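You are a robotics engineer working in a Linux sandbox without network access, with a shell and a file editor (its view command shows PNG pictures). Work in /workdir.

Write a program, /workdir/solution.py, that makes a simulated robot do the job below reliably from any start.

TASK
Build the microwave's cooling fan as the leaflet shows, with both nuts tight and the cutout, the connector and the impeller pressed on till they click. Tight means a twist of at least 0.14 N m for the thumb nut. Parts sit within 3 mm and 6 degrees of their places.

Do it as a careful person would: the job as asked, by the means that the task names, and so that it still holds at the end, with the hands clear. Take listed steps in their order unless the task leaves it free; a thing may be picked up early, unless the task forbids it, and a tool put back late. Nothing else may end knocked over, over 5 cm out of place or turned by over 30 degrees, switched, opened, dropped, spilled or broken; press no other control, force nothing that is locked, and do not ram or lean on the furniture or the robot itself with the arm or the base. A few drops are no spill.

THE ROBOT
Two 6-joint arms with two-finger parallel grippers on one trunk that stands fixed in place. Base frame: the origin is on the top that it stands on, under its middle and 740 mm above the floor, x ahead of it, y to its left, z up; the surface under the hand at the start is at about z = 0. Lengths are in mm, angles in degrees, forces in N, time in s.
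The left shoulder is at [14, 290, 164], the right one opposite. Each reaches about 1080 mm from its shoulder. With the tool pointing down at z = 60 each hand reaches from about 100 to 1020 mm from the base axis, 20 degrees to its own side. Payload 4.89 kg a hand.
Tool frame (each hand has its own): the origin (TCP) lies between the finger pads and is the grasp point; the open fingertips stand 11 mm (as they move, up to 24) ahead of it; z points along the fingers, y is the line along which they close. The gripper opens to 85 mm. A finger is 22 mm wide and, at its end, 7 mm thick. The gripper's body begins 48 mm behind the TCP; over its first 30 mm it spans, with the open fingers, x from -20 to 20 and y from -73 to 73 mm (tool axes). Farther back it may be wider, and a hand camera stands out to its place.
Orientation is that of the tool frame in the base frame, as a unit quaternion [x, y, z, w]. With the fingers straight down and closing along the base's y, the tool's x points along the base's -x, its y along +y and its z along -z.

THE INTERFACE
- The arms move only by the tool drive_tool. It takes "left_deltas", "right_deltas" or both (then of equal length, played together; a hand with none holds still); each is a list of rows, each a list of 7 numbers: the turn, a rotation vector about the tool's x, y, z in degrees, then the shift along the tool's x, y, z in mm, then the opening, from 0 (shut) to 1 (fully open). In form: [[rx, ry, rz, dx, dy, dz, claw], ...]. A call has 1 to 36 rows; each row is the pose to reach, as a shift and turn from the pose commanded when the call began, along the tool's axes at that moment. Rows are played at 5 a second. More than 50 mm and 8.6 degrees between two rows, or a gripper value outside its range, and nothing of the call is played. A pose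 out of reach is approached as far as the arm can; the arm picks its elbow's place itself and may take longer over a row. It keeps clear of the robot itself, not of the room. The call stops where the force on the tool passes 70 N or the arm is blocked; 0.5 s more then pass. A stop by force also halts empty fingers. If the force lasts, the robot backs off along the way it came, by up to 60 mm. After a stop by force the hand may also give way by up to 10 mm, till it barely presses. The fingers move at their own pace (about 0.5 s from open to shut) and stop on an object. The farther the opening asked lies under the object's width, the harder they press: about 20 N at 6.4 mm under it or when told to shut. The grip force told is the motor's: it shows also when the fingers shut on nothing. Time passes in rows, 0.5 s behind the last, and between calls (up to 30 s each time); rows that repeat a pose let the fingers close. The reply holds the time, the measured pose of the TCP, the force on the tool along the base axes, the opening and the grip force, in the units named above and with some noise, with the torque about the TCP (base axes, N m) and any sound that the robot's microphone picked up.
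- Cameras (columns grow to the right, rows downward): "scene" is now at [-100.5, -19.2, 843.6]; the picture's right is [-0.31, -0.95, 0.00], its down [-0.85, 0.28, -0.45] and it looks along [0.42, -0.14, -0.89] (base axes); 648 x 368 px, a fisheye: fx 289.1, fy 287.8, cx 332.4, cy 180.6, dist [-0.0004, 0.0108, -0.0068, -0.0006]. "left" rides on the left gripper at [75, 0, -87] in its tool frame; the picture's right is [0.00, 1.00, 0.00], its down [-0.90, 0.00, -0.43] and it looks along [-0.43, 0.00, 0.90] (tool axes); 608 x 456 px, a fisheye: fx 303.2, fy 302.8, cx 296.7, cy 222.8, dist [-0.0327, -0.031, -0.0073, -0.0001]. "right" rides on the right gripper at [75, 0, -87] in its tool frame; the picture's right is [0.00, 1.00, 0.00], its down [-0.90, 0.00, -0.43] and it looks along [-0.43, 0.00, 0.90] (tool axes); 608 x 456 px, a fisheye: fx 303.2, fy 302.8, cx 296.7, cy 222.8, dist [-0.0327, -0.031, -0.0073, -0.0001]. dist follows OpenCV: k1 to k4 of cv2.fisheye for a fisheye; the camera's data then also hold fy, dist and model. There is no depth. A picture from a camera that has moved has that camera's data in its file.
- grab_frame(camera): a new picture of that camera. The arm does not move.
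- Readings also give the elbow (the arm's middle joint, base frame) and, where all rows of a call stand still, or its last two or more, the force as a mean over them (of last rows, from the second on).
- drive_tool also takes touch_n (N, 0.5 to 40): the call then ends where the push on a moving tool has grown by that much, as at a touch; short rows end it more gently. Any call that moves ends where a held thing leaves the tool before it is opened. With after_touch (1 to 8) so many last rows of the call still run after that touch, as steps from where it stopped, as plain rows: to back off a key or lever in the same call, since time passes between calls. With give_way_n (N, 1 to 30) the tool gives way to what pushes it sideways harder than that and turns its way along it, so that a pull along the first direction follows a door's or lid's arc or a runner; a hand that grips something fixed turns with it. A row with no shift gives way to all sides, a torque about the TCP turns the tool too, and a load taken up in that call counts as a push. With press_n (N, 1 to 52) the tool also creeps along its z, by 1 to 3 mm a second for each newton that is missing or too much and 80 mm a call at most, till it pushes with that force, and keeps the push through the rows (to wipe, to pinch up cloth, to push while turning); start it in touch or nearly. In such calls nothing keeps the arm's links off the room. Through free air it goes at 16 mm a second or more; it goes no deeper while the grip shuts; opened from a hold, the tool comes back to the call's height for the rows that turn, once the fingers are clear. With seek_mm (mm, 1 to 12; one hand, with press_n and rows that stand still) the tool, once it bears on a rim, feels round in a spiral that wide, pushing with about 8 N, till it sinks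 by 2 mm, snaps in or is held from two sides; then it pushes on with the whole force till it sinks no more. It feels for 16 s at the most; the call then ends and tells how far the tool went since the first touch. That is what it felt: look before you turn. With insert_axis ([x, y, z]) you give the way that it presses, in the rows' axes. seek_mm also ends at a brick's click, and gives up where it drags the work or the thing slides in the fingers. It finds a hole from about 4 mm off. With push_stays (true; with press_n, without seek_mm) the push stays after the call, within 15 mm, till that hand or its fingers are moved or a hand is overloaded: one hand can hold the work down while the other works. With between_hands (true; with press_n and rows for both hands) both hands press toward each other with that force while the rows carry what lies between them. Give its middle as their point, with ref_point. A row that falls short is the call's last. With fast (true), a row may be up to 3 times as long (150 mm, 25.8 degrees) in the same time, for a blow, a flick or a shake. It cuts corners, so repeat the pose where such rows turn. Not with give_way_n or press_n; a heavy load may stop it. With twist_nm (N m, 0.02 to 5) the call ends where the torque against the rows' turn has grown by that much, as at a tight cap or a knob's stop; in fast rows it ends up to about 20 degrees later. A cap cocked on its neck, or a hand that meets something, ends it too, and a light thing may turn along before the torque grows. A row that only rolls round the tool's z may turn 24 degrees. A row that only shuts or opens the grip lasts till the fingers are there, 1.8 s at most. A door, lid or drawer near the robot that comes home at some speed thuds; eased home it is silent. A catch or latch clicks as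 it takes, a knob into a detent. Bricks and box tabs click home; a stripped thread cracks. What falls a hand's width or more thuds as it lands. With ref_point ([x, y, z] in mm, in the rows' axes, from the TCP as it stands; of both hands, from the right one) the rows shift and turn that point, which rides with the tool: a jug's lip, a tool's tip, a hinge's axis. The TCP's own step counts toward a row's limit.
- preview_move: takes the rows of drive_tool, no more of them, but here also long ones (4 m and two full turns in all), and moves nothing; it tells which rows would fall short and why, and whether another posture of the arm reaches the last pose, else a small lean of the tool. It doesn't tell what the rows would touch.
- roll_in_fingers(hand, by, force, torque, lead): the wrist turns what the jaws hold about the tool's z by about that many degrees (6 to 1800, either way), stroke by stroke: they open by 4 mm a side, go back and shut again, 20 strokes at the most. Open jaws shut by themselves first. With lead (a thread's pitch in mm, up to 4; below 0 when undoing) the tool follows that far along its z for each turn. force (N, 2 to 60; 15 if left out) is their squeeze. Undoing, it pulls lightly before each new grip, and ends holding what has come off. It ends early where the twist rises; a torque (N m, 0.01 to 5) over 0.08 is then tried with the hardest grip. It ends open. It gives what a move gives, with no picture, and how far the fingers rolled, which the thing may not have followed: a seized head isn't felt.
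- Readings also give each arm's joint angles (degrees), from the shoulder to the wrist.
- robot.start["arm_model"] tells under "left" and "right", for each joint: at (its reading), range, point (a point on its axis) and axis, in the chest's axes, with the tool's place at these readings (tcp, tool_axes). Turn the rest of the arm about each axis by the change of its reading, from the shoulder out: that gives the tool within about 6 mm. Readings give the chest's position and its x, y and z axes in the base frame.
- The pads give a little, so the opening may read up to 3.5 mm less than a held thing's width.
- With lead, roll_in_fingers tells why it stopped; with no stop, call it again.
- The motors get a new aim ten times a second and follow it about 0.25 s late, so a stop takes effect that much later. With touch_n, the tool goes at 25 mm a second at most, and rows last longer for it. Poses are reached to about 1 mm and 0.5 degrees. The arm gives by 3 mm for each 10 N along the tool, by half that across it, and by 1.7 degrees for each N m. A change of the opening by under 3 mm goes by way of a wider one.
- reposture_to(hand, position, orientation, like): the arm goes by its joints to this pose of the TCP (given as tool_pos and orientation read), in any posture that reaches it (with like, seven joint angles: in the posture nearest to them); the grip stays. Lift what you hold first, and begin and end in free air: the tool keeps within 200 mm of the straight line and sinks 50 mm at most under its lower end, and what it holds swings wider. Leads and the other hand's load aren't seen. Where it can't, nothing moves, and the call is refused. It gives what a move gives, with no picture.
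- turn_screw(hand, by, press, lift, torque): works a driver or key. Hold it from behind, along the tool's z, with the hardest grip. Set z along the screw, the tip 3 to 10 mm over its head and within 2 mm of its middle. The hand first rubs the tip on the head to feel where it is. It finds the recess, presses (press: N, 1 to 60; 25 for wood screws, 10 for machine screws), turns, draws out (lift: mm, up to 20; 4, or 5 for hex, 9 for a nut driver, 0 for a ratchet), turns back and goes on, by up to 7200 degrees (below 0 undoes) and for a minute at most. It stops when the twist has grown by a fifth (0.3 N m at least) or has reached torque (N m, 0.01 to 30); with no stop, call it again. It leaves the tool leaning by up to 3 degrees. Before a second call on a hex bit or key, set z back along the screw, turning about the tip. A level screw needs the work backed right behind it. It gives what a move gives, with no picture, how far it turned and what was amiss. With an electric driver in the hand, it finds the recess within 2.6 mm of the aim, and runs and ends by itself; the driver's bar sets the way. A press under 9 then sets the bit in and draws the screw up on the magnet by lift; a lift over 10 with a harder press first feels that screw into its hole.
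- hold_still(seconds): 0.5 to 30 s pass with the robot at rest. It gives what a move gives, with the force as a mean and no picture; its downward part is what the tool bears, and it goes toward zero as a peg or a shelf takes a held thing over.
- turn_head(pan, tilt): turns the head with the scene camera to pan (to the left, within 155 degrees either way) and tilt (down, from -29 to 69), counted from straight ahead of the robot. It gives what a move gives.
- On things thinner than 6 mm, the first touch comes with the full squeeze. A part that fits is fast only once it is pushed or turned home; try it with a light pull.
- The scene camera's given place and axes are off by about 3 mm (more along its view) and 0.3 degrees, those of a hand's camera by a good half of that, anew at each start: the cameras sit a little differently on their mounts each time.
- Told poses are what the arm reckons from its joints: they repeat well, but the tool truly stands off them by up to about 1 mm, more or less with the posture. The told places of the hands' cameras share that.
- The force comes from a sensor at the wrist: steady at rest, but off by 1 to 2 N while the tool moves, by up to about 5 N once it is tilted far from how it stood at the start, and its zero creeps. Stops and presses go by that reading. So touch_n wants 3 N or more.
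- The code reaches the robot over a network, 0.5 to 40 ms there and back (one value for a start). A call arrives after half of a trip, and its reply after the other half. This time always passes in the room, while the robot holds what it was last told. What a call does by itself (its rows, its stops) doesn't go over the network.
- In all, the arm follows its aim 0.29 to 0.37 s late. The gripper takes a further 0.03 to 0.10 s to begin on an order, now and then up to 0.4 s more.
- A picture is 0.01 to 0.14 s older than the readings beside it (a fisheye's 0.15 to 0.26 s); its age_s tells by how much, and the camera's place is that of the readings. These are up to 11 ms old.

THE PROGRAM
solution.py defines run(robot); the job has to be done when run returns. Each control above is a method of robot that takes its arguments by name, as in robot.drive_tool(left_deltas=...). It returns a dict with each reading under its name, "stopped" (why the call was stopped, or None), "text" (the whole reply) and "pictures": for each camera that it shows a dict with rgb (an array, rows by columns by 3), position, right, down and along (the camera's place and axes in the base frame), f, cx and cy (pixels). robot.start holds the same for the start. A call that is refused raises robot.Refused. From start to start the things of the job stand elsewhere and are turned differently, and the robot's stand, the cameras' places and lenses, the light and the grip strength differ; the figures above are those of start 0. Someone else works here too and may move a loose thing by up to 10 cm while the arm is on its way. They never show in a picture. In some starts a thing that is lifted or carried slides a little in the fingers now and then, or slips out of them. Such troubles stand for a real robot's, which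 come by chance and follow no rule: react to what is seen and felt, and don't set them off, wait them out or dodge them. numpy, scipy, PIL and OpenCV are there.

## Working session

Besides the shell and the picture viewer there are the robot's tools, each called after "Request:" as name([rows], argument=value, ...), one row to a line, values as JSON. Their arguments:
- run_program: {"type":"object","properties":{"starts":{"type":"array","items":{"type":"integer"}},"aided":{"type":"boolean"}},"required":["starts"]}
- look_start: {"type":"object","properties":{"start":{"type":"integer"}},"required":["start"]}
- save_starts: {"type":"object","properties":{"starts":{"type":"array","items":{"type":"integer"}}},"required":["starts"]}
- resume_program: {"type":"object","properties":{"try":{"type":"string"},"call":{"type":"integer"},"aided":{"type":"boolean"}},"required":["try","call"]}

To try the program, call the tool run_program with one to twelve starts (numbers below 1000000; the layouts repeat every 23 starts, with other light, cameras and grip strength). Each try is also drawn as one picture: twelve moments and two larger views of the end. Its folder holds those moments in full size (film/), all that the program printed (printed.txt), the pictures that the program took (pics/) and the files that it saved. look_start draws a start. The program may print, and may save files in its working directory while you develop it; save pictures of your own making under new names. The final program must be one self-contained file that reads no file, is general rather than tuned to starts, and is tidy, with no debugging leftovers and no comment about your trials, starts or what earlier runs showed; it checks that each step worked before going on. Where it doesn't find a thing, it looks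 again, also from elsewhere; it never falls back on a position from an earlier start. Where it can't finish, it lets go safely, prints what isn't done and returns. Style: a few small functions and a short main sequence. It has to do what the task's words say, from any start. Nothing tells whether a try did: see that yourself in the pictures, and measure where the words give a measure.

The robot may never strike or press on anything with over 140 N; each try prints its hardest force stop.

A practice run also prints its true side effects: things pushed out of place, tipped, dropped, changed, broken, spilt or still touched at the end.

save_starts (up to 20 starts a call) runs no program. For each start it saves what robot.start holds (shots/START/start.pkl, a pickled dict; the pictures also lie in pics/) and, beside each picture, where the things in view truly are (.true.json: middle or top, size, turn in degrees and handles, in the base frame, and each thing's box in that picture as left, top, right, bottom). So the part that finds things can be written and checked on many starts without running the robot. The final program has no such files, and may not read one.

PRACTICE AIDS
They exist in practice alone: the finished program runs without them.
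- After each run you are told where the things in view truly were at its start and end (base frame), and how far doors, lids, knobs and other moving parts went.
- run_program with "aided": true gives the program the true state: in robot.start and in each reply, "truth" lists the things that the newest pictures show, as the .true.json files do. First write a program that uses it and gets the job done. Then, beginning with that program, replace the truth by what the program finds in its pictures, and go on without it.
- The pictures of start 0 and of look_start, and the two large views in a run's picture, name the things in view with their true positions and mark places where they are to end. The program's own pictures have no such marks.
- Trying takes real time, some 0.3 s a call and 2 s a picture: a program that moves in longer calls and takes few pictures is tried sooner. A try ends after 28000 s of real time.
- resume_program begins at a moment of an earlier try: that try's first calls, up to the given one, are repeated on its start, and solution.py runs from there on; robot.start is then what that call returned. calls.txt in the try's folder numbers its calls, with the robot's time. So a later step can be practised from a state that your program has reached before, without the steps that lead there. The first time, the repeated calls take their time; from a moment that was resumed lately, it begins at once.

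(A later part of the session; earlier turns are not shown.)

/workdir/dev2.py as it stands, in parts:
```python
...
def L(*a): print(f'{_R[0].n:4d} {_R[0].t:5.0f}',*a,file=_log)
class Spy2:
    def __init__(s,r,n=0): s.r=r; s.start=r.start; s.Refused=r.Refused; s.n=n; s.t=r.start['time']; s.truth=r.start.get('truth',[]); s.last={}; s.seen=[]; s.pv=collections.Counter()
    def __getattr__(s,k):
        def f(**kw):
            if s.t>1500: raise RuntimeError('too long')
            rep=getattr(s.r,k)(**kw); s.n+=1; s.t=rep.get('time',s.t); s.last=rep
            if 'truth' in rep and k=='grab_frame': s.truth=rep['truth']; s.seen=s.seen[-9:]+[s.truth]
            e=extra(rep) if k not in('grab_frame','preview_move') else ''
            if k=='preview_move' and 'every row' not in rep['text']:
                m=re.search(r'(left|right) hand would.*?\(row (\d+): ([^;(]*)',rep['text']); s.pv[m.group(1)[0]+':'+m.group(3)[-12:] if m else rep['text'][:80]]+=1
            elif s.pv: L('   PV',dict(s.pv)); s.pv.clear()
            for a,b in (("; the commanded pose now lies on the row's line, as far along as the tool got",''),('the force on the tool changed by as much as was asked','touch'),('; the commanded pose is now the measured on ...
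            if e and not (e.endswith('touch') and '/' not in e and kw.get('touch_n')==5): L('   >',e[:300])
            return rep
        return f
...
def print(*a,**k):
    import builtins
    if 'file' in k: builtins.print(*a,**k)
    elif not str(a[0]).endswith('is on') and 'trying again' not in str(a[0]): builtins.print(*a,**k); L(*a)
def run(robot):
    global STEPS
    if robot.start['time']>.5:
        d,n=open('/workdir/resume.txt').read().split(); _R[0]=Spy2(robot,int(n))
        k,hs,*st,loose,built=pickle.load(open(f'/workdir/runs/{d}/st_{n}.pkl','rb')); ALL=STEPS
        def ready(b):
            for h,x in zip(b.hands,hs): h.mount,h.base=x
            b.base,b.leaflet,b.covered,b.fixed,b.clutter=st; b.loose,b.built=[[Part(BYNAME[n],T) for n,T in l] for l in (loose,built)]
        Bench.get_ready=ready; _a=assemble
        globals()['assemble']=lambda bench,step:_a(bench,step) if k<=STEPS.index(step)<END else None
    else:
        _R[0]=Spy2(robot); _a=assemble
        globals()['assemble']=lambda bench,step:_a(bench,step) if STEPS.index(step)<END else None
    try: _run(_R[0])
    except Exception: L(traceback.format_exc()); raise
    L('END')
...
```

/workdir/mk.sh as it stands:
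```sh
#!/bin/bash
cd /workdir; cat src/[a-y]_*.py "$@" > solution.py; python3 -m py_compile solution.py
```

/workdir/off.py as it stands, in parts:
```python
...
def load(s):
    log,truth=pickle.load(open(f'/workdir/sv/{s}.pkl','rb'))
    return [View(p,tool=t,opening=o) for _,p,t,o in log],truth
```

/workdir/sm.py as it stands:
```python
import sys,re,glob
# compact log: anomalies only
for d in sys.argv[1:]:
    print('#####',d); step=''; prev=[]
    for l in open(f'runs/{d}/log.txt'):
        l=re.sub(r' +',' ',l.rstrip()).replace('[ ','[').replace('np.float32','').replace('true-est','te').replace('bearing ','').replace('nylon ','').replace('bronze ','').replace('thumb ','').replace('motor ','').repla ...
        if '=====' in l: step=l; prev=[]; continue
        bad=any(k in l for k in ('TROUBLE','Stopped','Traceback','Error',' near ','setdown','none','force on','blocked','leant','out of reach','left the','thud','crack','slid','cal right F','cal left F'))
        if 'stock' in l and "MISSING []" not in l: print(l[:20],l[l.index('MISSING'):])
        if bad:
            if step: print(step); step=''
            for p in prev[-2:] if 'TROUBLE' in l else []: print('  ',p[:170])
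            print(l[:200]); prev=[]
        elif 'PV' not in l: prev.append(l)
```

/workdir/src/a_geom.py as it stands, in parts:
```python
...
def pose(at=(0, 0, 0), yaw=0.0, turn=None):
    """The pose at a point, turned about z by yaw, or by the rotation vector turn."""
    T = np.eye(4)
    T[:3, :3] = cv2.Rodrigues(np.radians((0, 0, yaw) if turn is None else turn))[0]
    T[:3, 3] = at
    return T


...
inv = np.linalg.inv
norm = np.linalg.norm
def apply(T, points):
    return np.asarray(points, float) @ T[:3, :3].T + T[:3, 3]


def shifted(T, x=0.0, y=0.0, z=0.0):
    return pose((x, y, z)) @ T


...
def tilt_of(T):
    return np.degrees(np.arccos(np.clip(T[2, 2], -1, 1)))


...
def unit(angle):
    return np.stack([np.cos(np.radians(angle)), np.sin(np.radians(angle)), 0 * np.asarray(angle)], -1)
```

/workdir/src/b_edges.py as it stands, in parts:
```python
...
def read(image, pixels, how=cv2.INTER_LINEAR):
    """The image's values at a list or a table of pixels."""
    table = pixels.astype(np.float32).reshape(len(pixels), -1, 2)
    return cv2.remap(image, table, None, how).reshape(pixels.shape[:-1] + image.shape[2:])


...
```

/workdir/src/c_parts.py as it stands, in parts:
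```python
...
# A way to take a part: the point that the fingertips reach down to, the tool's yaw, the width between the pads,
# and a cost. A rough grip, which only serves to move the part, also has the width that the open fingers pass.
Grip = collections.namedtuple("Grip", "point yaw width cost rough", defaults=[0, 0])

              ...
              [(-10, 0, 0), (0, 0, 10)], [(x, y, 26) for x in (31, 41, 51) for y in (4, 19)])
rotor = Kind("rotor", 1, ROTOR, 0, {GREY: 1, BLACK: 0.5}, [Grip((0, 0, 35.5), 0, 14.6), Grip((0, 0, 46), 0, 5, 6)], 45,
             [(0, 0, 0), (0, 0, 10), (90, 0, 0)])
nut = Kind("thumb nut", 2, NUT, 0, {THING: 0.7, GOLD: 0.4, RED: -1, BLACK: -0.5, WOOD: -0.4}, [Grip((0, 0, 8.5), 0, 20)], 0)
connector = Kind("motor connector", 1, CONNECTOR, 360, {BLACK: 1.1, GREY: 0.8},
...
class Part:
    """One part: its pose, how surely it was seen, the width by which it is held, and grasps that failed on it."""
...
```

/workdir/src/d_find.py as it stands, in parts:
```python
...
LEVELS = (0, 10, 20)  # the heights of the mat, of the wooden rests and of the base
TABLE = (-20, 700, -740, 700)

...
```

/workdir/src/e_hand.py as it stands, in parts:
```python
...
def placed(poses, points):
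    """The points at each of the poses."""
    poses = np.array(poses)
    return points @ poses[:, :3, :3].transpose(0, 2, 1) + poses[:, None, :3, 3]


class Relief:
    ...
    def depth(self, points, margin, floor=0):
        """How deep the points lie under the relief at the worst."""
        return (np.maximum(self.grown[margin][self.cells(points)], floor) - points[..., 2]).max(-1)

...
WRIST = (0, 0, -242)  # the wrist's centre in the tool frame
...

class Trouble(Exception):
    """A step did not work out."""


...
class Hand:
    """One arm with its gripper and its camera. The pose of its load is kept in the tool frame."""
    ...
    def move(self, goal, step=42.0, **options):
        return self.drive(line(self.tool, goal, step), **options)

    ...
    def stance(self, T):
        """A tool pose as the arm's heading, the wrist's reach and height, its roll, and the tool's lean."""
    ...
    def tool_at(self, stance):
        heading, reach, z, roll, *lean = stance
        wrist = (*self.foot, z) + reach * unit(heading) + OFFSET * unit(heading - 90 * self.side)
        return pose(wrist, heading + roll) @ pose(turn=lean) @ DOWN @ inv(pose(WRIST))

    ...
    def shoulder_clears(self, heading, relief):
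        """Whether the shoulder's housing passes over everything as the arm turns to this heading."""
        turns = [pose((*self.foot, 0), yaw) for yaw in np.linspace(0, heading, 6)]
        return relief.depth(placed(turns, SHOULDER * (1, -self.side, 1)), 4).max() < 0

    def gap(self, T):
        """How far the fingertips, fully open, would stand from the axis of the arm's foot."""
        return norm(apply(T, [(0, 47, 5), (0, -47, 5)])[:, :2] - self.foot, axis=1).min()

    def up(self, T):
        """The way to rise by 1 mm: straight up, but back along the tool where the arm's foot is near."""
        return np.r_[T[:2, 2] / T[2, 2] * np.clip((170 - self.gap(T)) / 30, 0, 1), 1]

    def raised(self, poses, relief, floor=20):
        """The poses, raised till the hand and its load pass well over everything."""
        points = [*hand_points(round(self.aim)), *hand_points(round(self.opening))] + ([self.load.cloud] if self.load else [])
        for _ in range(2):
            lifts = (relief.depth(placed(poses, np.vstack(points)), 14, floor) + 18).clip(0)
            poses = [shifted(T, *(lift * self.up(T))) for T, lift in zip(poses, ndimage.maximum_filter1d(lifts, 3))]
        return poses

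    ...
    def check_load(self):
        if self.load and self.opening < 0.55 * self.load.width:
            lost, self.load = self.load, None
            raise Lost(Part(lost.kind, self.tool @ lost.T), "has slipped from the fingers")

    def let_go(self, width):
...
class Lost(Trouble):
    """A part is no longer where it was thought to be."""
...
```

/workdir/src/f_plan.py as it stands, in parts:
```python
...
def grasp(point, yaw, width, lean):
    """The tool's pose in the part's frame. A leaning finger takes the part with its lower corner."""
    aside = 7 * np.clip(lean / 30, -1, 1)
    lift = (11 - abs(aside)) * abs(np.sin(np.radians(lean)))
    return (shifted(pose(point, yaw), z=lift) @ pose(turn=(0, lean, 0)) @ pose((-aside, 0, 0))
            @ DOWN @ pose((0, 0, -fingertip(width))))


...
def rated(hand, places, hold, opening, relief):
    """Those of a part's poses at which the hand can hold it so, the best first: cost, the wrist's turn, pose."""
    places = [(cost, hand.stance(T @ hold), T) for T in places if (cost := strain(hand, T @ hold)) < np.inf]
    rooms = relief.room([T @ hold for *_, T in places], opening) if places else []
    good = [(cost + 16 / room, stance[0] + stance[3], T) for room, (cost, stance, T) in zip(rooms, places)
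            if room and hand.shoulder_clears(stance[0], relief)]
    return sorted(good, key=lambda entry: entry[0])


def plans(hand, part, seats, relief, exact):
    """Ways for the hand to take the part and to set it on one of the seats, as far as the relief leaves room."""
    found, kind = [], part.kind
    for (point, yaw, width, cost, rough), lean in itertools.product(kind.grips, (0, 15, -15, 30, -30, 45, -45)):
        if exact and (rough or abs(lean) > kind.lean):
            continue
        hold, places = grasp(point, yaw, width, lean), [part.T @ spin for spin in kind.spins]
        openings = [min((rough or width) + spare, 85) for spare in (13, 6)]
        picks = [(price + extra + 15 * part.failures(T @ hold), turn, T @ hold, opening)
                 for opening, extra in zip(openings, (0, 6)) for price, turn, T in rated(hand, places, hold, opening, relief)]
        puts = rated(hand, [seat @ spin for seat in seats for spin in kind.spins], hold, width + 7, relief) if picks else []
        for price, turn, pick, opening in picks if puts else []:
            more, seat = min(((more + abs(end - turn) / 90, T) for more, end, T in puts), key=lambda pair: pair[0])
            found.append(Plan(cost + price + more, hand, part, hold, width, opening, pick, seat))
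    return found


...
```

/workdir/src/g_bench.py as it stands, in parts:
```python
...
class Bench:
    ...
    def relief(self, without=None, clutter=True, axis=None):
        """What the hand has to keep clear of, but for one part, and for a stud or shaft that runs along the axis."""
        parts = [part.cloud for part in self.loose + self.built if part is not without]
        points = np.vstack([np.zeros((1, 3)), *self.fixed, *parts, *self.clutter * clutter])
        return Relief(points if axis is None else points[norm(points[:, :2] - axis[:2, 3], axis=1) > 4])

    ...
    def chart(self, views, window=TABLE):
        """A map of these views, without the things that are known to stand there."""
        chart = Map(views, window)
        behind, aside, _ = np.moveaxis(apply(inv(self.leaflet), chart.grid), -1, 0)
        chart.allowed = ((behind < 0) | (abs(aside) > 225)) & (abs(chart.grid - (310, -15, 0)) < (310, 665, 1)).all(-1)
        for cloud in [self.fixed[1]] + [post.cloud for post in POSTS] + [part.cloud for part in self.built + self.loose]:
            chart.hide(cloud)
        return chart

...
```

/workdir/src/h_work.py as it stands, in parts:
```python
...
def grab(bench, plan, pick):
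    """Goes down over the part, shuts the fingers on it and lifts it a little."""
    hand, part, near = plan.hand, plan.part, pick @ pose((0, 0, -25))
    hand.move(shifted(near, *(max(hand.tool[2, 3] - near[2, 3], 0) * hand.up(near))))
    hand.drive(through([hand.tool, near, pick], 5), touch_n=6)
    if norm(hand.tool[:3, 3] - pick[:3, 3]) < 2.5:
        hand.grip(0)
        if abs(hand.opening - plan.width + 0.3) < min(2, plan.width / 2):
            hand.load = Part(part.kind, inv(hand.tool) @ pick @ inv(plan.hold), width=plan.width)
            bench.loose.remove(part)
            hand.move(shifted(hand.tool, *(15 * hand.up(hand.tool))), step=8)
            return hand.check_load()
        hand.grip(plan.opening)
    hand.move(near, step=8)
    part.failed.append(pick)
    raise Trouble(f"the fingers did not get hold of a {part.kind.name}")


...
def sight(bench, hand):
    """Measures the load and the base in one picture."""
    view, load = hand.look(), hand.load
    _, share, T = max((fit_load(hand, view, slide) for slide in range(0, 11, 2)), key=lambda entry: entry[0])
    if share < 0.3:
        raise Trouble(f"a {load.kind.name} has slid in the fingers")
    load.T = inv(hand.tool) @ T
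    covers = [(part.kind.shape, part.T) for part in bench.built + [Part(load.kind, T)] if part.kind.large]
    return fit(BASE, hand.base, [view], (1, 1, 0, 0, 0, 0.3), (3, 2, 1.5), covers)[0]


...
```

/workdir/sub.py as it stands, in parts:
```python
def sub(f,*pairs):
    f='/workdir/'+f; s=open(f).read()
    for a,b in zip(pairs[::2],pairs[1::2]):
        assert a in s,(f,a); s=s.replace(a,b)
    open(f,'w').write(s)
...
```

```bash
cd /workdir; cat sub.py; cat > t.py <<'E'
from sub import *
sub('src/d_find.py','TABLE = (-20, 700, -740, 700)','TABLE = (-20, 700, -860, 720)')
sub('src/g_bench.py','(abs(chart.grid - (310, -15, 0)) < (310, 665, 1)).all(-1)','(abs(chart.grid - (310, self.base[1, 3], 0)) < (310, 630, 1)).all(-1)')
sub('src/h_work.py','''    if share < 0.3:
        raise Trouble(f"a {load.kind.name} has slid in the fingers")
    load.T = inv(hand.tool) @ T
    covers = [(part.kind.shape, part.T) for part in bench.built + [Part(load.kind, T)] if part.kind.large]
''','''    if share > 0.3:
        load.T = inv(hand.tool) @ T
    covers = [(part.kind.shape, part.T) for part in bench.built + [Part(load.kind, T)] if part.kind.large]
''')
sub('src/e_hand.py','''            lost, self.load = self.load, None
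            raise Lost(Part(lost.kind, self.tool @ lost.T), "has slipped from the fingers")
''','''            lost, self.load = Part(self.load.kind, self.tool @ self.load.T), None
            self.move(shifted(self.tool, *(35 * self.up(self.tool))), step=10)
            raise Lost(lost, "has slipped from the fingers")
''',
'''    def gap(self, T):''','''    def forearm(self, T):
        """Points under the wrist's housing and the forearm's end."""
        heading = self.stance(T)[0]
        link = np.cross(unit(heading + 90), T[:3, 2])
        return apply(pose(apply(T, WRIST) + 100 * link / norm(link), heading), FOREARM * (1, self.side, 1))

    def gap(self, T):''',
'''            lifts = (relief.depth(placed(poses, np.vstack(points)), 14, floor) + 18).clip(0)
''','''            cloud = np.hstack([placed(poses, np.vstack(points)), [self.forearm(T) for T in poses]])
            lifts = (relief.depth(cloud, 14, floor) + 18).clip(0)
''',
'''

class Trouble''','''FOREARM = np.array([(x, y, -np.sqrt(50 ** 2 - x * x)) for x in range(-48, 49, 16) for y in range(-50, 190, 16)])


class Trouble''')
sub('src/f_plan.py','''            if room and hand.shoulder_clears(stance[0], relief)]''','''            if room and hand.shoulder_clears(stance[0], relief) and relief.depth(hand.forearm(T @ hold), 14) < -8]''',
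'''    for (point, yaw, width, cost, rough), lean in itertools.product(kind.grips, (0, 15, -15, 30, -30, 45, -45)):
        if exact and (rough or abs(lean) > kind.lean):
            continue
        hold, places = grasp(point, yaw, width, lean), [part.T @ spin for spin in kind.spins]
''','''    places = [part.T @ spin for spin in kind.spins]
    if not kind.period and tilt_of(part.T) < 1:
        outward = part.T[:2, 3] - hand.foot
        places = [pose(part.T[:3, 3], np.degrees(np.arctan2(*outward[::-1]))) @ spin for spin in kind.spins]
    for (point, yaw, width, cost, rough, most), lean in itertools.product(kind.grips, (0, 15, -15, 30, -30, 45, -45)):
        if abs(lean) > most or exact and (rough or abs(lean) > kind.lean):
            continue
        hold = grasp(point, yaw, width, lean)
''')
sub('src/c_parts.py','''# and a cost. A rough grip, which only serves to move the part, also has the width that the open fingers pass.
Grip = collections.namedtuple("Grip", "point yaw width cost rough", defaults=[0, 0])''','''# and a cost. A rough grip, which only serves to move the part, also has the width that the open fingers pass.
Grip = collections.namedtuple("Grip", "point yaw width cost rough lean", defaults=[0, 0, 45])''',
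'[Grip((0, 0, 35.5), 0, 14.6), Grip(','[Grip((0, 0, 35.5), 0, 14.6, lean=30), Grip(',
'[Grip((0, 0, 8.5), 0, 20)], 0)','\n           [Grip((0, 0, 8.5), 0, 20), Grip((5, 0, 1.8), 0, 20, 1, 20)], 0)')
sub('src/h_work.py','if abs(hand.opening - plan.width + 0.3) < min(2, plan.width / 2):','if -min(2.3, plan.width / 2) < hand.opening - plan.width < 2.3:')
sub('dev2.py',"if s.t>1500: raise RuntimeError('too long')","if s.t>LIMIT: raise TooLong()",
"class Spy2:","class TooLong(BaseException): pass\nLIMIT=1500\nclass Spy2:",
"    except Exception: L(","    except TooLong: print('too long')\n    except Exception: L(")
E
python3 t.py; python3 - <<'E'
exec(open('/workdir/off.py').read())
class R: start=pickle.load(open('/workdir/shots/0/start.pkl','rb'))
for n in ('left','right'):
    h=Hand(R,n); T=h.tool_at([0,400,300,0,0,0,0]); f=h.forearm(T); print(n,apply(T,WRIST),f.min(0),f.max(0))
    T=h.tool_at([0,400,300,0,0,-45,0]); f=h.forearm(T); print(n,T[:3,2],f.min(0),f.max(0))
E
```

```text
def sub(f,*pairs):
    f='/workdir/'+f; s=open(f).read()
    for a,b in zip(pairs[::2],pairs[1::2]):
        assert a in s,(f,a); s=s.replace(a,b)
    open(f,'w').write(s)
def cut(f,a,b,new):
    f='/workdir/'+f; s=open(f).read(); i=s.index(a); j=s.index(b,i) if b else len(s); open(f,'w').write(s[:i]+new+s[j:])
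left [460.  286.7 300. ] [312.  236.7 250. ] [408.  460.7 286. ]
left [ 0.71  0.   -0.71] [341.29 236.7  179.29] [437.29 460.7  215.29]
right [ 460.  -286.7  300. ] [ 312.  -460.7  250. ] [ 408.  -236.7  286. ]
right [ 0.71  0.   -0.71] [ 341.29 -460.7   179.29] [ 437.29 -236.7   215.29]
```

```bash
cd /workdir; ./mk.sh dev.py dev2.py; python3 -c "import ast;ast.parse(open('solution.py').read())"
```

```text
(no output)
```

Request:
run_program(starts=[16,17,18,19,20,21,48,54,56,35], aided=true)

```text
start 16: the program ran to its end; ended at 962 s after 533 calls; force stops 0; side effects: none; picture: runs/028_start16/film.png
truly, at the start (base frame, mm): stator middle [325.0, 1.0, 29.0], turned 2.0 degrees; rotor middle [153.0, 247.0, 38.0], turned 29.0 degrees; bearing bridge middle [228.0, 46.0, 4.0], turned 72.0 degrees; bronze bush middle [415.0, -13.0, 6.0], turned 81.0 degrees; bearing bridge middle [89.0, 43.0, 4.0], turned 94.0 degrees; bronze bush middle [165.0, 215.0, 6.0], turned -46.0 degrees; nylon spacer middle [178.0, -70.0, 6.0], turned 176.0 degrees; nylon spacer middle [432.0, -174.0, 6.0], turned -133.0 degrees; nylon spacer middle [151.0, -140.0, 6.0], turned 32.0 degrees; nylon spacer middle [244.0, 258.0, 6.0], turned 33.0 degrees; fan shroud middle [204.0, -591.0, 52.0], turned 70.0 degrees; thumb nut middle [119.0, -87.0, 8.0], turned 130.0 degrees; thumb nut middle [133.0, -295.0, 8.0], turned 160.0 degrees; thermal cutout middle [171.0, -397.0, 9.0], turned 5.0 degrees; motor connector middle [178.0, -267.0, 9.0], turned -29.0 degrees; impeller middle [404.0, -389.0, 20.0], turned -19.0 degrees
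truly, at the end (base frame, mm): stator middle [312.0, -120.0, 50.0], turned -90.0 degrees; rotor middle [294.0, -120.0, 60.0], turned 29.0 degrees; bearing bridge middle [295.0, -120.0, 72.0], turned 90.0 degrees; bronze bush middle [294.0, -120.0, 77.0], turned 60.0 degrees; fan shroud middle [298.0, -125.0, 72.0], turned 30.0 degrees; thumb nut middle [295.0, -90.0, 83.0], turned 76.0 degrees; thumb nut middle [295.0, -150.0, 83.0], turned 9.0 degrees; thermal cutout middle [336.0, -109.0, 73.0], turned -90.0 degrees; motor connector middle [336.0, -132.0, 73.0], turned -91.0 degrees; impeller middle [296.0, -120.0, 106.0], turned 0.0 degrees

start 17: the program ran to its end; ended at 894 s after 492 calls; force stops 0; side effects: none; picture: runs/028_start17/film.png
truly, at the start (base frame, mm): stator middle [352.0, 148.0, 27.0], turned -67.0 degrees; rotor middle [180.0, 34.0, 38.0], turned -9.0 degrees; bearing bridge middle [104.0, -34.0, 4.0], turned -113.0 degrees; bronze bush middle [515.0, 169.0, 6.0], turned 148.0 degrees; bearing bridge middle [371.0, 352.0, 4.0], turned 152.0 degrees; bronze bush middle [138.0, 320.0, 6.0], turned 82.0 degrees; nylon spacer middle [452.0, 269.0, 6.0], turned 34.0 degrees; nylon spacer middle [266.0, 6.0, 6.0], turned 108.0 degrees; nylon spacer middle [191.0, -14.0, 6.0], turned 104.0 degrees; fan shroud middle [207.0, -588.0, 52.0], turned 154.0 degrees; thumb nut middle [156.0, -160.0, 8.0], turned 147.0 degrees; thumb nut middle [240.0, -290.0, 8.0], turned 72.0 degrees; thermal cutout middle [421.0, -54.0, 9.0], turned -5.0 degrees; motor connector middle [439.0, -92.0, 9.0], turned 104.0 degrees; impeller middle [326.0, -419.0, 30.0], turned -81.0 degrees; leaflet middle [597.0, -140.0, 133.0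], turned -94.0 degrees
truly, at the end (base frame, mm): stator middle [313.0, -120.0, 50.0], turned -90.0 degrees; rotor middle [295.0, -120.0, 60.0], turned -11.0 degrees; bearing bridge middle [295.0, -120.0, 72.0], turned -90.0 degrees; bronze bush middle [295.0, -120.0, 77.0], turned -137.0 degrees; fan shroud middle [298.0, -114.0, 72.0], turned 150.0 degrees; thumb nut middle [295.0, -90.0, 83.0], turned 107.0 degrees; thumb nut middle [295.0, -150.0, 83.0], turned 34.0 degrees; motor connector middle [336.0, -132.0, 73.0], turned -90.0 degrees; impeller middle [295.0, -122.0, 106.0], turned -72.0 degrees

start 18: the program ran to its end; ended at 893 s after 511 calls; force stops 0; side effects: none; picture: runs/028_start18/film.png
truly, at the start (base frame, mm): stator middle [182.0, 78.0, 17.0], turned -147.0 degrees; rotor middle [335.0, 278.0, 38.0], turned -41.0 degrees; bearing bridge middle [147.0, 285.0, 4.0], turned -15.0 degrees; bronze bush middle [481.0, 181.0, 6.0], turned 136.0 degrees; bearing bridge middle [288.0, 284.0, 4.0], turned -42.0 degrees; bronze bush middle [146.0, 159.0, 6.0], turned -126.0 degrees; nylon spacer middle [517.0, 274.0, 6.0], turned -41.0 degrees; nylon spacer middle [120.0, -102.0, 6.0], turned -151.0 degrees; nylon spacer middle [480.0, 231.0, 6.0], turned 141.0 degrees; nylon spacer middle [302.0, 69.0, 6.0], turned 15.0 degrees; fan shroud middle [229.0, -642.0, 52.0], turned 11.0 degrees; thumb nut middle [427.0, -322.0, 8.0], turned 128.0 degrees; thumb nut middle [143.0, -276.0, 8.0], turned 134.0 degrees; thermal cutout middle [316.0, -264.0, 9.0], turned -54.0 degrees; motor connector middle [395.0, -35.0, 9.0], turned -143.0 degrees; impeller middle [321.0, -378.0, 30.0], turned -72.0 degrees
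truly, at the end (base frame, mm): stator middle [312.0, -119.0, 50.0], turned -89.0 degrees; rotor middle [295.0, -120.0, 60.0], turned -48.0 degrees; bearing bridge middle [295.0, -120.0, 72.0], turned 90.0 degrees; bearing bridge middle [295.0, -120.0, 24.0], turned -90.0 degrees; bronze bush middle [295.0, -120.0, 77.0], turned -119.0 degrees; nylon spacer middle [295.0, -90.0, 62.0], turned 135.0 degrees; fan shroud middle [298.0, -125.0, 72.0], turned 30.0 degrees; thumb nut middle [295.0, -90.0, 83.0], turned 45.0 degrees; thumb nut middle [295.0, -150.0, 83.0], turned -65.0 degrees; motor connector middle [336.0, -130.0, 73.0], turned -90.0 degrees; impeller middle [295.0, -122.0, 106.0], turned -72.0 degrees

start 19: the program ran to its end; ended at 919 s after 526 calls; force stops 0; side effects: none; picture: runs/028_start19/film.png
truly, at the start (base frame, mm): stator middle [287.0, 269.0, 17.0], turned -48.0 degrees; rotor middle [168.0, 345.0, 38.0], turned 81.0 degrees; bearing bridge middle [250.0, 42.0, 4.0], turned -53.0 degrees; bronze bush middle [140.0, -121.0, 6.0], turned -71.0 degrees; bearing bridge middle [165.0, 59.0, 4.0], turned 88.0 degrees; bronze bush middle [197.0, 306.0, 6.0], turned -29.0 degrees; nylon spacer middle [265.0, -260.0, 6.0], turned 73.0 degrees; nylon spacer middle [499.0, -4.0, 6.0], turned -7.0 degrees; nylon spacer middle [191.0, 183.0, 6.0], turned -178.0 degrees; nylon spacer middle [218.0, 348.0, 6.0], turned 93.0 degrees; fan shroud middle [248.0, -594.0, 52.0], turned 124.0 degrees; thumb nut middle [271.0, -308.0, 8.0], turned -12.0 degrees; thermal cutout middle [192.0, -441.0, 9.0], turned 149.0 degrees; motor connector middle [457.0, -179.0, 9.0], turned 170.0 degrees; impeller middle [391.0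, -381.0, 20.0], turned 179.0 degrees; leaflet middle [632.0, -165.0, 133.0], turned -91.0 degrees
truly, at the end (base frame, mm): stator middle [313.0, -120.0, 50.0], turned -90.0 degrees; rotor middle [295.0, -120.0, 60.0], turned -156.0 degrees; bearing bridge middle [295.0, -120.0, 72.0], turned -90.0 degrees; bronze bush middle [295.0, -120.0, 77.0], turned 59.0 degrees; fan shroud middle [298.0, -114.0, 72.0], turned 150.0 degrees; thumb nut middle [295.0, -150.0, 83.0], turned 171.0 degrees; thumb nut middle [295.0, -90.0, 83.0], turned -78.0 degrees; thermal cutout middle [336.0, -109.0, 73.0], turned 91.0 degrees; motor connector middle [336.0, -132.0, 73.0], turned -90.0 degrees; impeller middle [293.0, -121.0, 106.0], turned -144.0 degrees

start 20: the program ran to its end; ended at 766 s after 400 calls; force stops 0; side effects: none; picture: runs/028_start20/film.png
truly, at the start (base frame, mm): stator middle [416.0, -142.0, 22.0], turned 99.0 degrees; rotor middle [209.0, 163.0, 38.0], turned 110.0 degrees; bearing bridge middle [299.0, 40.0, 4.0], turned 95.0 degrees; bronze bush middle [473.0, 105.0, 6.0], turned -85.0 degrees; bearing bridge middle [237.0, 282.0, 4.0], turned 120.0 degrees; bronze bush middle [133.0, -11.0, 6.0], turned -14.0 degrees; nylon spacer middle [480.0, -86.0, 6.0], turned -115.0 degrees; nylon spacer middle [383.0, -170.0, 6.0], turned -18.0 degrees; nylon spacer middle [138.0, 90.0, 6.0], turned 95.0 degrees; fan shroud middle [322.0, -556.0, 52.0], turned 92.0 degrees; thumb nut middle [214.0, 43.0, 8.0], turned 137.0 degrees; thumb nut middle [157.0, -276.0, 8.0], turned -135.0 degrees; thermal cutout middle [176.0, -434.0, 9.0], turned -64.0 degrees; motor connector middle [256.0, -366.0, 9.0], turned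 -155.0 degrees; impeller middle [190.0, -130.0, 21.0], turned -22.0 degrees; leaflet middle [645.0, 3.0, 133.0], turned -92.0 degrees
truly, at the end (base frame, mm): stator middle [313.0, -120.0, 50.0], turned -90.0 degrees; rotor middle [295.0, -120.0, 60.0], turned 110.0 degrees; bearing bridge middle [295.0, -120.0, 24.0], turned 90.0 degrees; bronze bush middle [473.0, 105.0, 6.0], turned -85.0 degrees; bearing bridge middle [237.0, 282.0, 4.0], turned 120.0 degrees; nylon spacer middle [383.0, -171.0, 6.0], turned -18.0 degrees; nylon spacer middle [295.0, -90.0, 34.0], turned 102.0 degrees; fan shroud middle [322.0, -556.0, 52.0], turned 92.0 degrees; thumb nut middle [214.0, 43.0, 8.0], turned 137.0 degrees; thermal cutout middle [176.0, -434.0, 9.0], turned -64.0 degrees; motor connector middle [256.0, -366.0, 9.0], turned -155.0 degrees; impeller middle [190.0, -130.0, 21.0], turned -22.0 degrees
Stopped: a nylon spacer cannot be reached. Not done: the upper right spacer, the upper bridge, the upper bush, the left thumb nut, the right thumb nut, the connector, the cutout, the impeller, the shroud.

start 21: the program ran to its end; ended at 1518 s after 804 calls; force stops 0; side effects: none; picture: runs/028_start21/film.png
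truly, at the start (base frame, mm): stator middle [348.0, 286.0, 30.0], turned 27.0 degrees; rotor middle [261.0, 343.0, 38.0], turned 117.0 degrees; bearing bridge middle [410.0, -51.0, 4.0], turned 140.0 degrees; bronze bush middle [103.0, 91.0, 6.0], turned 91.0 degrees; bearing bridge middle [201.0, 457.0, 4.0], turned 97.0 degrees; bronze bush middle [275.0, 412.0, 6.0], turned 153.0 degrees; nylon spacer middle [408.0, 41.0, 6.0], turned -125.0 degrees; nylon spacer middle [121.0, 171.0, 6.0], turned 13.0 degrees; nylon spacer middle [139.0, 95.0, 6.0], turned -82.0 degrees; nylon spacer middle [223.0, 114.0, 6.0], turned 150.0 degrees; fan shroud middle [363.0, -441.0, 52.0], turned -9.0 degrees; thumb nut middle [209.0, 165.0, 8.0], turned -53.0 degrees; thumb nut middle [89.0, -113.0, 8.0], turned 108.0 degrees; thermal cutout middle [240.0, -236.0, 9.0], turned -60.0 degrees; motor connector middle [384.0, -171.0, 9.0], turned -48.0 degrees; impeller middle [396.0, -268.0, 20.0], turned 6.0 degrees
truly, at the end (base frame, mm): stator middle [312.0, -21.0, 50.0], turned -90.0 degrees; rotor middle [295.0, -20.0, 60.0], turned 115.0 degrees; bearing bridge middle [295.0, -20.0, 24.0], turned 90.0 degrees; bearing bridge middle [295.0, -20.0, 72.0], turned 90.0 degrees; bronze bush middle [295.0, -20.0, 77.0], turned -180.0 degrees; nylon spacer middle [295.0, 10.0, 62.0], turned -111.0 degrees; nylon spacer middle [295.0, 10.0, 34.0], turned -97.0 degrees; fan shroud middle [363.0, -441.0, 52.0], turned -9.0 degrees; thumb nut middle [295.0, 10.0, 83.0], turned -98.0 degrees; thumb nut middle [295.0, -50.0, 83.0], turned -25.0 degrees; motor connector middle [335.0, -32.0, 73.0], turned -89.0 degrees; impeller middle [462.0, 362.0, 20.0], turned 60.0 degrees
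too long

start 48: the program ran to its end; ended at 1139 s after 627 calls; force stops 0; side effects: none; picture: runs/028_start48/film.png
truly, at the start (base frame, mm): stator middle [295.0, 414.0, 17.0], turned -34.0 degrees; rotor middle [356.0, 330.0, 38.0], turned 106.0 degrees; bearing bridge middle [115.0, 38.0, 4.0], turned 69.0 degrees; bronze bush middle [497.0, 459.0, 6.0], turned -67.0 degrees; bearing bridge middle [88.0, 302.0, 4.0], turned 165.0 degrees; bronze bush middle [269.0, 257.0, 6.0], turned -141.0 degrees; nylon spacer middle [465.0, 138.0, 6.0], turned 112.0 degrees; nylon spacer middle [156.0, -42.0, 6.0], turned 55.0 degrees; nylon spacer middle [235.0, 293.0, 6.0], turned 148.0 degrees; nylon spacer middle [297.0, 309.0, 6.0], turned -131.0 degrees; fan shroud middle [245.0, -224.0, 51.0], turned -114.0 degrees; thumb nut middle [254.0, -103.0, 8.0], turned -89.0 degrees; thumb nut middle [114.0, 145.0, 8.0], turned -114.0 degrees; thermal cutout middle [410.0, -174.0, 9.0], turned 120.0 degrees; motor connector middle [373.0, -124.0, 9.0], turned 106.0 degrees; impeller middle [423.0, 70.0, 20.0], turned 31.0 degrees
truly, at the end (base frame, mm): stator middle [313.0, 80.0, 50.0], turned -90.0 degrees; bearing bridge middle [295.0, 80.0, 24.0], turned 90.0 degrees; bearing bridge middle [295.0, 80.0, 72.0], turned -90.0 degrees; nylon spacer middle [295.0, 110.0, 62.0], turned -135.0 degrees; fan shroud middle [288.0, 80.0, 72.0], turned -90.0 degrees; thumb nut middle [295.0, 50.0, 83.0], turned -125.0 degrees; thumb nut middle [295.0, 110.0, 83.0], turned -172.0 degrees; motor connector middle [336.0, 68.0, 73.0], turned -90.0 degrees; impeller middle [297.0, 80.0, 106.0], turned 0.0 degrees

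start 54: the program ran to its end; ended at 843 s after 482 calls; force stops 0; side effects: none; picture: runs/028_start54/film.png
truly, at the start (base frame, mm): stator middle [169.0, 151.0, 17.0], turned -4.0 degrees; rotor middle [333.0, 260.0, 48.0], turned -120.0 degrees; bearing bridge middle [166.0, 64.0, 4.0], turned -2.0 degrees; bronze bush middle [266.0, 368.0, 6.0], turned 21.0 degrees; bearing bridge middle [104.0, 198.0, 4.0], turned 103.0 degrees; bronze bush middle [161.0, 19.0, 6.0], turned 117.0 degrees; nylon spacer middle [177.0, -59.0, 6.0], turned -142.0 degrees; nylon spacer middle [244.0, 213.0, 6.0], turned -12.0 degrees; nylon spacer middle [274.0, 199.0, 6.0], turned 174.0 degrees; nylon spacer middle [504.0, 80.0, 6.0], turned 156.0 degrees; fan shroud middle [230.0, -515.0, 52.0], turned 43.0 degrees; thumb nut middle [85.0, -319.0, 8.0], turned 95.0 degrees; thumb nut middle [136.0, -134.0, 8.0], turned 67.0 degrees; thermal cutout middle [410.0, -405.0, 9.0], turned -27.0 degrees; motor connector middle [351.0, -248.0, 9.0], turned -131.0 degrees; impeller middle [421.0, -26.0, 20.0], turned 95.0 degrees
truly, at the end (base frame, mm): stator middle [312.0, -70.0, 50.0], turned -90.0 degrees; rotor middle [295.0, -71.0, 60.0], turned -120.0 degrees; bronze bush middle [295.0, -70.0, 77.0], turned 79.0 degrees; bearing bridge middle [294.0, -70.0, 72.0], turned 90.0 degrees; fan shroud middle [298.0, -65.0, 72.0], turned 150.0 degrees; thumb nut middle [295.0, -100.0, 83.0], turned -92.0 degrees; thumb nut middle [295.0, -40.0, 83.0], turned 17.0 degrees; thermal cutout middle [336.0, -58.0, 73.0], turned 90.0 degrees; motor connector middle [336.0, -81.0, 73.0], turned -89.0 degrees; impeller middle [295.0, -69.0, 106.0],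 turned 72.0 degrees

start 56: the program ran to its end; ended at 954 s after 528 calls; force stops 0; side effects: none; picture: runs/028_start56/film.png
truly, at the start (base frame, mm): stator middle [347.0, 118.0, 28.0], turned 136.0 degrees; rotor middle [233.0, 354.0, 15.0], turned 58.0 degrees; bearing bridge middle [146.0, 15.0, 4.0], turned -69.0 degrees; bronze bush middle [244.0, 100.0, 6.0], turned -71.0 degrees; bearing bridge middle [476.0, 81.0, 4.0], turned -169.0 degrees; bronze bush middle [212.0, 147.0, 6.0], turned 137.0 degrees; nylon spacer middle [402.0, 13.0, 6.0], turned -61.0 degrees; nylon spacer middle [148.0, 87.0, 6.0], turned 130.0 degrees; nylon spacer middle [499.0, 169.0, 6.0], turned 148.0 degrees; nylon spacer middle [440.0, 379.0, 6.0], turned 79.0 degrees; fan shroud middle [280.0, -482.0, 52.0], turned 54.0 degrees; thumb nut middle [155.0, -225.0, 8.0], turned -114.0 degrees; thumb nut middle [250.0, -186.0, 8.0], turned 72.0 degrees; thermal cutout middle [437.0, -63.0, 9.0], turned -18.0 degrees; motor connector middle [446.0, -11.0, 9.0], turned -78.0 degrees; impeller middle [441.0, -260.0, 20.0], turned -110.0 degrees
truly, at the end (base frame, mm): stator middle [313.0, -20.0, 50.0], turned -90.0 degrees; rotor middle [295.0, -20.0, 60.0], turned -8.0 degrees; bearing bridge middle [294.0, -20.0, 24.0], turned -90.0 degrees; bronze bush middle [295.0, -20.0, 77.0], turned -61.0 degrees; bearing bridge middle [295.0, -20.0, 72.0], turned 90.0 degrees; fan shroud middle [298.0, -14.0, 72.0], turned 150.0 degrees; thumb nut middle [295.0, -50.0, 83.0], turned 171.0 degrees; thumb nut middle [295.0, 10.0, 83.0], turned 32.0 degrees; thermal cutout middle [336.0, -9.0, 73.0], turned 90.0 degrees; motor connector middle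 [336.0, -32.0, 73.0], turned -90.0 degrees; impeller middle [296.0, -22.0, 106.0], turned -72.0 degrees

start 35: the program ran to its end; ended at 1281 s after 646 calls; force stops 0; side effects: none; picture: runs/028_start35/film.png
truly, at the start (base frame, mm): stator middle [333.0, 222.0, 17.0], turned -40.0 degrees; rotor middle [288.0, 84.0, 38.0], turned -143.0 degrees; bearing bridge middle [77.0, -166.0, 4.0], turned -148.0 degrees; bronze bush middle [182.0, 156.0, 6.0], turned 95.0 degrees; bearing bridge middle [138.0, 45.0, 4.0], turned -170.0 degrees; bronze bush middle [237.0, -101.0, 6.0], turned -39.0 degrees; nylon spacer middle [412.0, -244.0, 6.0], turned 70.0 degrees; nylon spacer middle [191.0, -332.0, 6.0], turned 59.0 degrees; nylon spacer middle [432.0, -159.0, 6.0], turned 162.0 degrees; nylon spacer middle [22.0, -89.0, 6.0], turned -44.0 degrees; fan shroud middle [130.0, -670.0, 52.0], turned 80.0 degrees; thumb nut middle [155.0, -226.0, 8.0], turned 18.0 degrees; thumb nut middle [409.0, -286.0, 8.0], turned -47.0 degrees; thermal cutout middle [192.0, -427.0, 9.0], turned -69.0 degrees; motor connector middle [373.0, -424.0, 9.0], turned -34.0 degrees; impeller middle [372.0, -516.0, 20.0], turned -145.0 degrees
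truly, at the end (base frame, mm): stator middle [312.0, -220.0, 50.0], turned -90.0 degrees; rotor middle [295.0, -220.0, 60.0], turned -149.0 degrees; bearing bridge middle [77.0, -166.0, 4.0], turned -148.0 degrees; bronze bush middle [182.0, 156.0, 6.0], turned 95.0 degrees; bearing bridge middle [295.0, -220.0, 24.0], turned -90.0 degrees; nylon spacer middle [412.0, -244.0, 6.0], turned 70.0 degrees; nylon spacer middle [191.0, -332.0, 6.0], turned 59.0 degrees; fan shroud middle [130.0, -670.0, 52.0], turned 80.0 degrees; thumb nut middle [155.0, -226.0, 8.0], turned 18.0 degrees; thumb nut middle [409.0, -286.0, 8.0], turned -47.0 degrees; thermal cutout middle [192.0, -427.0, 9.0], turned -69.0 degrees; motor connector middle [373.0, -424.0, 9.0], turned -34.0 degrees; impeller middle [340.0, 258.0, 20.0], turned -114.0 degrees
Stopped: no rotor could be taken. Not done: the rotor, the upper left spacer, the upper right spacer, the upper bridge, the upper bush, the left thumb nut, the right thumb nut, the connector, the cutout, the impeller, the shroud.
```

```bash
cd /workdir; python3 sm.py 028_start20 028_start21 028_start35 | cut -c1-210
```

```text
##### 028_start20
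 58 103 stock 92s im MISSING ['spacer']
 217 375 ===== the upper right spacer
 249 423 plan 0s none
 249 423 plan 0s none
 249 423 TROUBLE a spacer cannot be reached
 258 461 near [383. -170. 6.] [('spacer', '[382.7 -170.2 -0. ] y-0 t0.0', np.float64(1.58), 'te [0.3 -0.8 0.2] tilt 0')] TRUTH [('spacer', [383.0, -171.0, 6.0], 0), ('spacer', [295.0, -90.0, 34.0], 0)
 267 478 plan 1s none
 267 478 plan 0s none
 267 478 TROUBLE a spacer cannot be reached
 299 530 plan 0s none
 299 530 plan 1s none
 299 530 TROUBLE a spacer cannot be reached
 308 573 near [382. -170. 6.] [('spacer', '[382.6 -170.1 -0. ] y0 t0.0', np.float64(1.57), 'te [0.4 -0.9 0.2] tilt 0')] TRUTH [('spacer', [383.0, -171.0, 6.0], 0), ('spacer', [295.0, -90.0, 34.0], 0),
 308 573 plan 0s none
 308 573 plan 0s none
 308 573 TROUBLE a spacer cannot be reached
 317 588 near [383. -170. 6.] [('spacer', '[382.6 -170.3 -0. ] y-0 t0.0', np.float64(1.57), 'te [0.4 -0.7 0.2] tilt 0')] TRUTH [('spacer', [383.0, -171.0, 6.0], 0), ('spacer', [295.0, -90.0, 34.0], 0)
 317 588 plan 1s none
 317 588 plan 1s none
 317 588 TROUBLE a spacer cannot be reached
 349 638 plan 0s none
 349 638 plan 0s none
 349 638 TROUBLE a spacer cannot be reached
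 358 670 near [383. -170. 6.] [('spacer', '[382.7 -170.3 -0. ] y-0 t0.0', np.float64(1.57), 'te [0.3 -0.7 0.2] tilt 0')] TRUTH [('spacer', [383.0, -171.0, 6.0], 0), ('spacer', [295.0, -90.0, 34.0], 0)
 358 670 plan 1s none
 358 670 plan 1s none
 358 670 TROUBLE a spacer cannot be reached
 367 685 near [383. -170. 6.] [('spacer', '[382.6 -170.1 -0. ] y0 t0.0', np.float64(1.59), 'te [0.4 -0.9 0.2] tilt 0')] TRUTH [('spacer', [383.0, -171.0, 6.0], 0), ('spacer', [295.0, -90.0, 34.0], 0),
 367 685 plan 0s none
 367 685 plan 0s none
 367 685 TROUBLE a spacer cannot be reached
 399 736 plan 0s none
 399 736 plan 0s none
 399 736 Stopped: a spacer cannot be reached. Not done: the upper right spacer, the upper bridge, the upper bush, the left nut, the right nut, the connector, the cutout, the impeller, the shroud.
##### 028_start21
 172 298 ===== the rotor
    180 308 seen [260.4 344.3 0. ] y0 t0.0 d [0.4 -0.2 -0. ] sh 0.73 0.55 te [0.6 -1.3 -0. ] tilt 0
    183 313 shut 14.7 [264. 344.1 61.9] y-6 t15.2
 186 320 TROUBLE a rotor has slipped from the fingers
 198 341 near [296. -20. 89.] [] TRUTH []
 201 351 > heard: thud, thud
 301 516 ===== the upper bridge
 301 516 plan 0s none
 319 543 setdown bridge [460. 360. 0.] y30 t0.0
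 418 729 ===== the right nut
 432 755 > stopped in row 9 (right hand): the held thing left the tool
 433 757 TROUBLE a nut has slipped from the fingers
 443 770 near [296. -49. 106.] [('nut', '[190.4 -67. -0. ] y0 t0.0', np.float64(1.53), 'te [-0.4 -1. 0.5] tilt 0')] TRUTH [('nut', [295.0, 10.0, 83.0], 0), ('nut', [190.0, -68.0, 8.0], 0)]
 492 898 ===== the connector
    512 928 press 7 [-0.2 -0.1 -3.2] [-1.5, -3.6, 4.4] snap
    523 942 confirm False 0.41 [-0.3 0.2] te [-1.4 -1.8 0.4] tilt 0 dyaw 1
 523 942 TROUBLE a connector is not on its seat
 532 955 near [339. -30. 73.] [] TRUTH [('connector', [335.0, -32.0, 73.0], 0)]
 565 1007 stock 43s  MISSING ['connector']
 583 1068 setdown impeller [220. 160. 0.] y-42 t0.0
 593 1086 near [395. -267. 21.] [] TRUTH [('connector', [335.0, -32.0, 73.0], 0)]
 626 1135 stock 78s  MISSING ['connector']
 644 1193 setdown impeller [460. 360. 0.] y-12 t0.0
 654 1206 near [219. 161. 19.] [] TRUTH [('connector', [335.0, -32.0, 73.0], 0)]
 685 1253 stock 44s  MISSING ['connector']
 703 1309 setdown impeller [220. 160. 0.] y-42 t0.0
 713 1323 near [460. 360. 21.] [] TRUTH []
 744 1366 stock 73s  MISSING ['connector']
 762 1424 setdown impeller [460. 360. 0.] y-12 t0.0
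 772 1436 near [221. 160. 19.] [] TRUTH [('connector', [335.0, -32.0, 73.0], 0)]
 803 1484 stock 47s  MISSING ['connector']
##### 028_start35
 57 104 stock 53s im MISSING ['shroud']
 168 296 ===== the rotor
    169 296 plan 1s rotor 8.1 right w 14.6 27.6 [287.3 83.6 59.8] y51 t0.0 | [294.2 -220.5 81.8] y45 t0.0
    176 307 seen [287.3 83.6 -0. ] y-0 t0.0 d [0. 0. 0.] sh 0.53 0.36 te [0.7 0.4 0. ] tilt 0
 176 307 TROUBLE a rotor is not where it was
 186 327 near [287. 84. 38.] [('rotor', '[287.5 83.9 -0. ] y0 t0.0', np.float64(1.4), 'te [0.5 0.1 0. ] tilt 0')] TRUTH [('rotor', [288.0, 84.0, 38.0], 0)]
    204 366 lower [0.5 0.4 0.3]
    215 379 confirm False 0.42 [0.2 0.6] te [0.8 -0. -0. ] tilt 0
 215 379 TROUBLE a rotor is not on its seat
 224 392 near [294. -220. 60.] [] TRUTH [('rotor', [295.0, -220.0, 60.0], 0)]
 256 442 stock 30s i MISSING ['shroud', 'rotor']
 273 496 setdown impeller [220. -20. 0.] y-0 t0.0
 283 511 near [373. -514. 19.] [] TRUTH []
 315 567 stock 56s i MISSING ['shroud', 'rotor']
 333 627 setdown impeller [340. 260. 0.] y-42 t0.0
 343 646 near [220. -19. 20.] [] TRUTH [('rotor', [295.0, -220.0, 60.0], 0)]
 376 699 stock 27s i MISSING ['shroud', 'rotor']
 394 753 setdown impeller [220. 40. 0.] y-72 t0.0
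 404 768 near [339. 261. 19.] [] TRUTH []
 435 817 stock 42s i MISSING ['shroud', 'rotor']
 453 877 setdown impeller [340. 260. 0.] y-42 t0.0
 463 890 near [219. 39. 20.] [] TRUTH []
 494 936 stock 23s i MISSING ['shroud', 'rotor']
 512 987 setdown impeller [220. 40. 0.] y-72 t0.0
 522 1001 near [339. 261. 19.] [] TRUTH []
 553 1051 stock 43s  MISSING ['shroud']
 553 1051 plan 0s none
 553 1051 plan 0s none
 553 1051 TROUBLE a rotor cannot be reached
 585 1130 stock 23s  MISSING ['shroud', 'rotor']
 617 1202 stock 37s  MISSING ['shroud', 'rotor']
 635 1262 setdown impeller [340. 260. 0.] y-42 t0.0
 645 1275 near [219. 39. 20.] [] TRUTH []
 645 1275 Stopped: no rotor could be taken. Not done: the rotor, the upper left spacer, the upper right spacer, the upper bridge, the upper bush, the left nut, the right nut, the connector, the cutout
```

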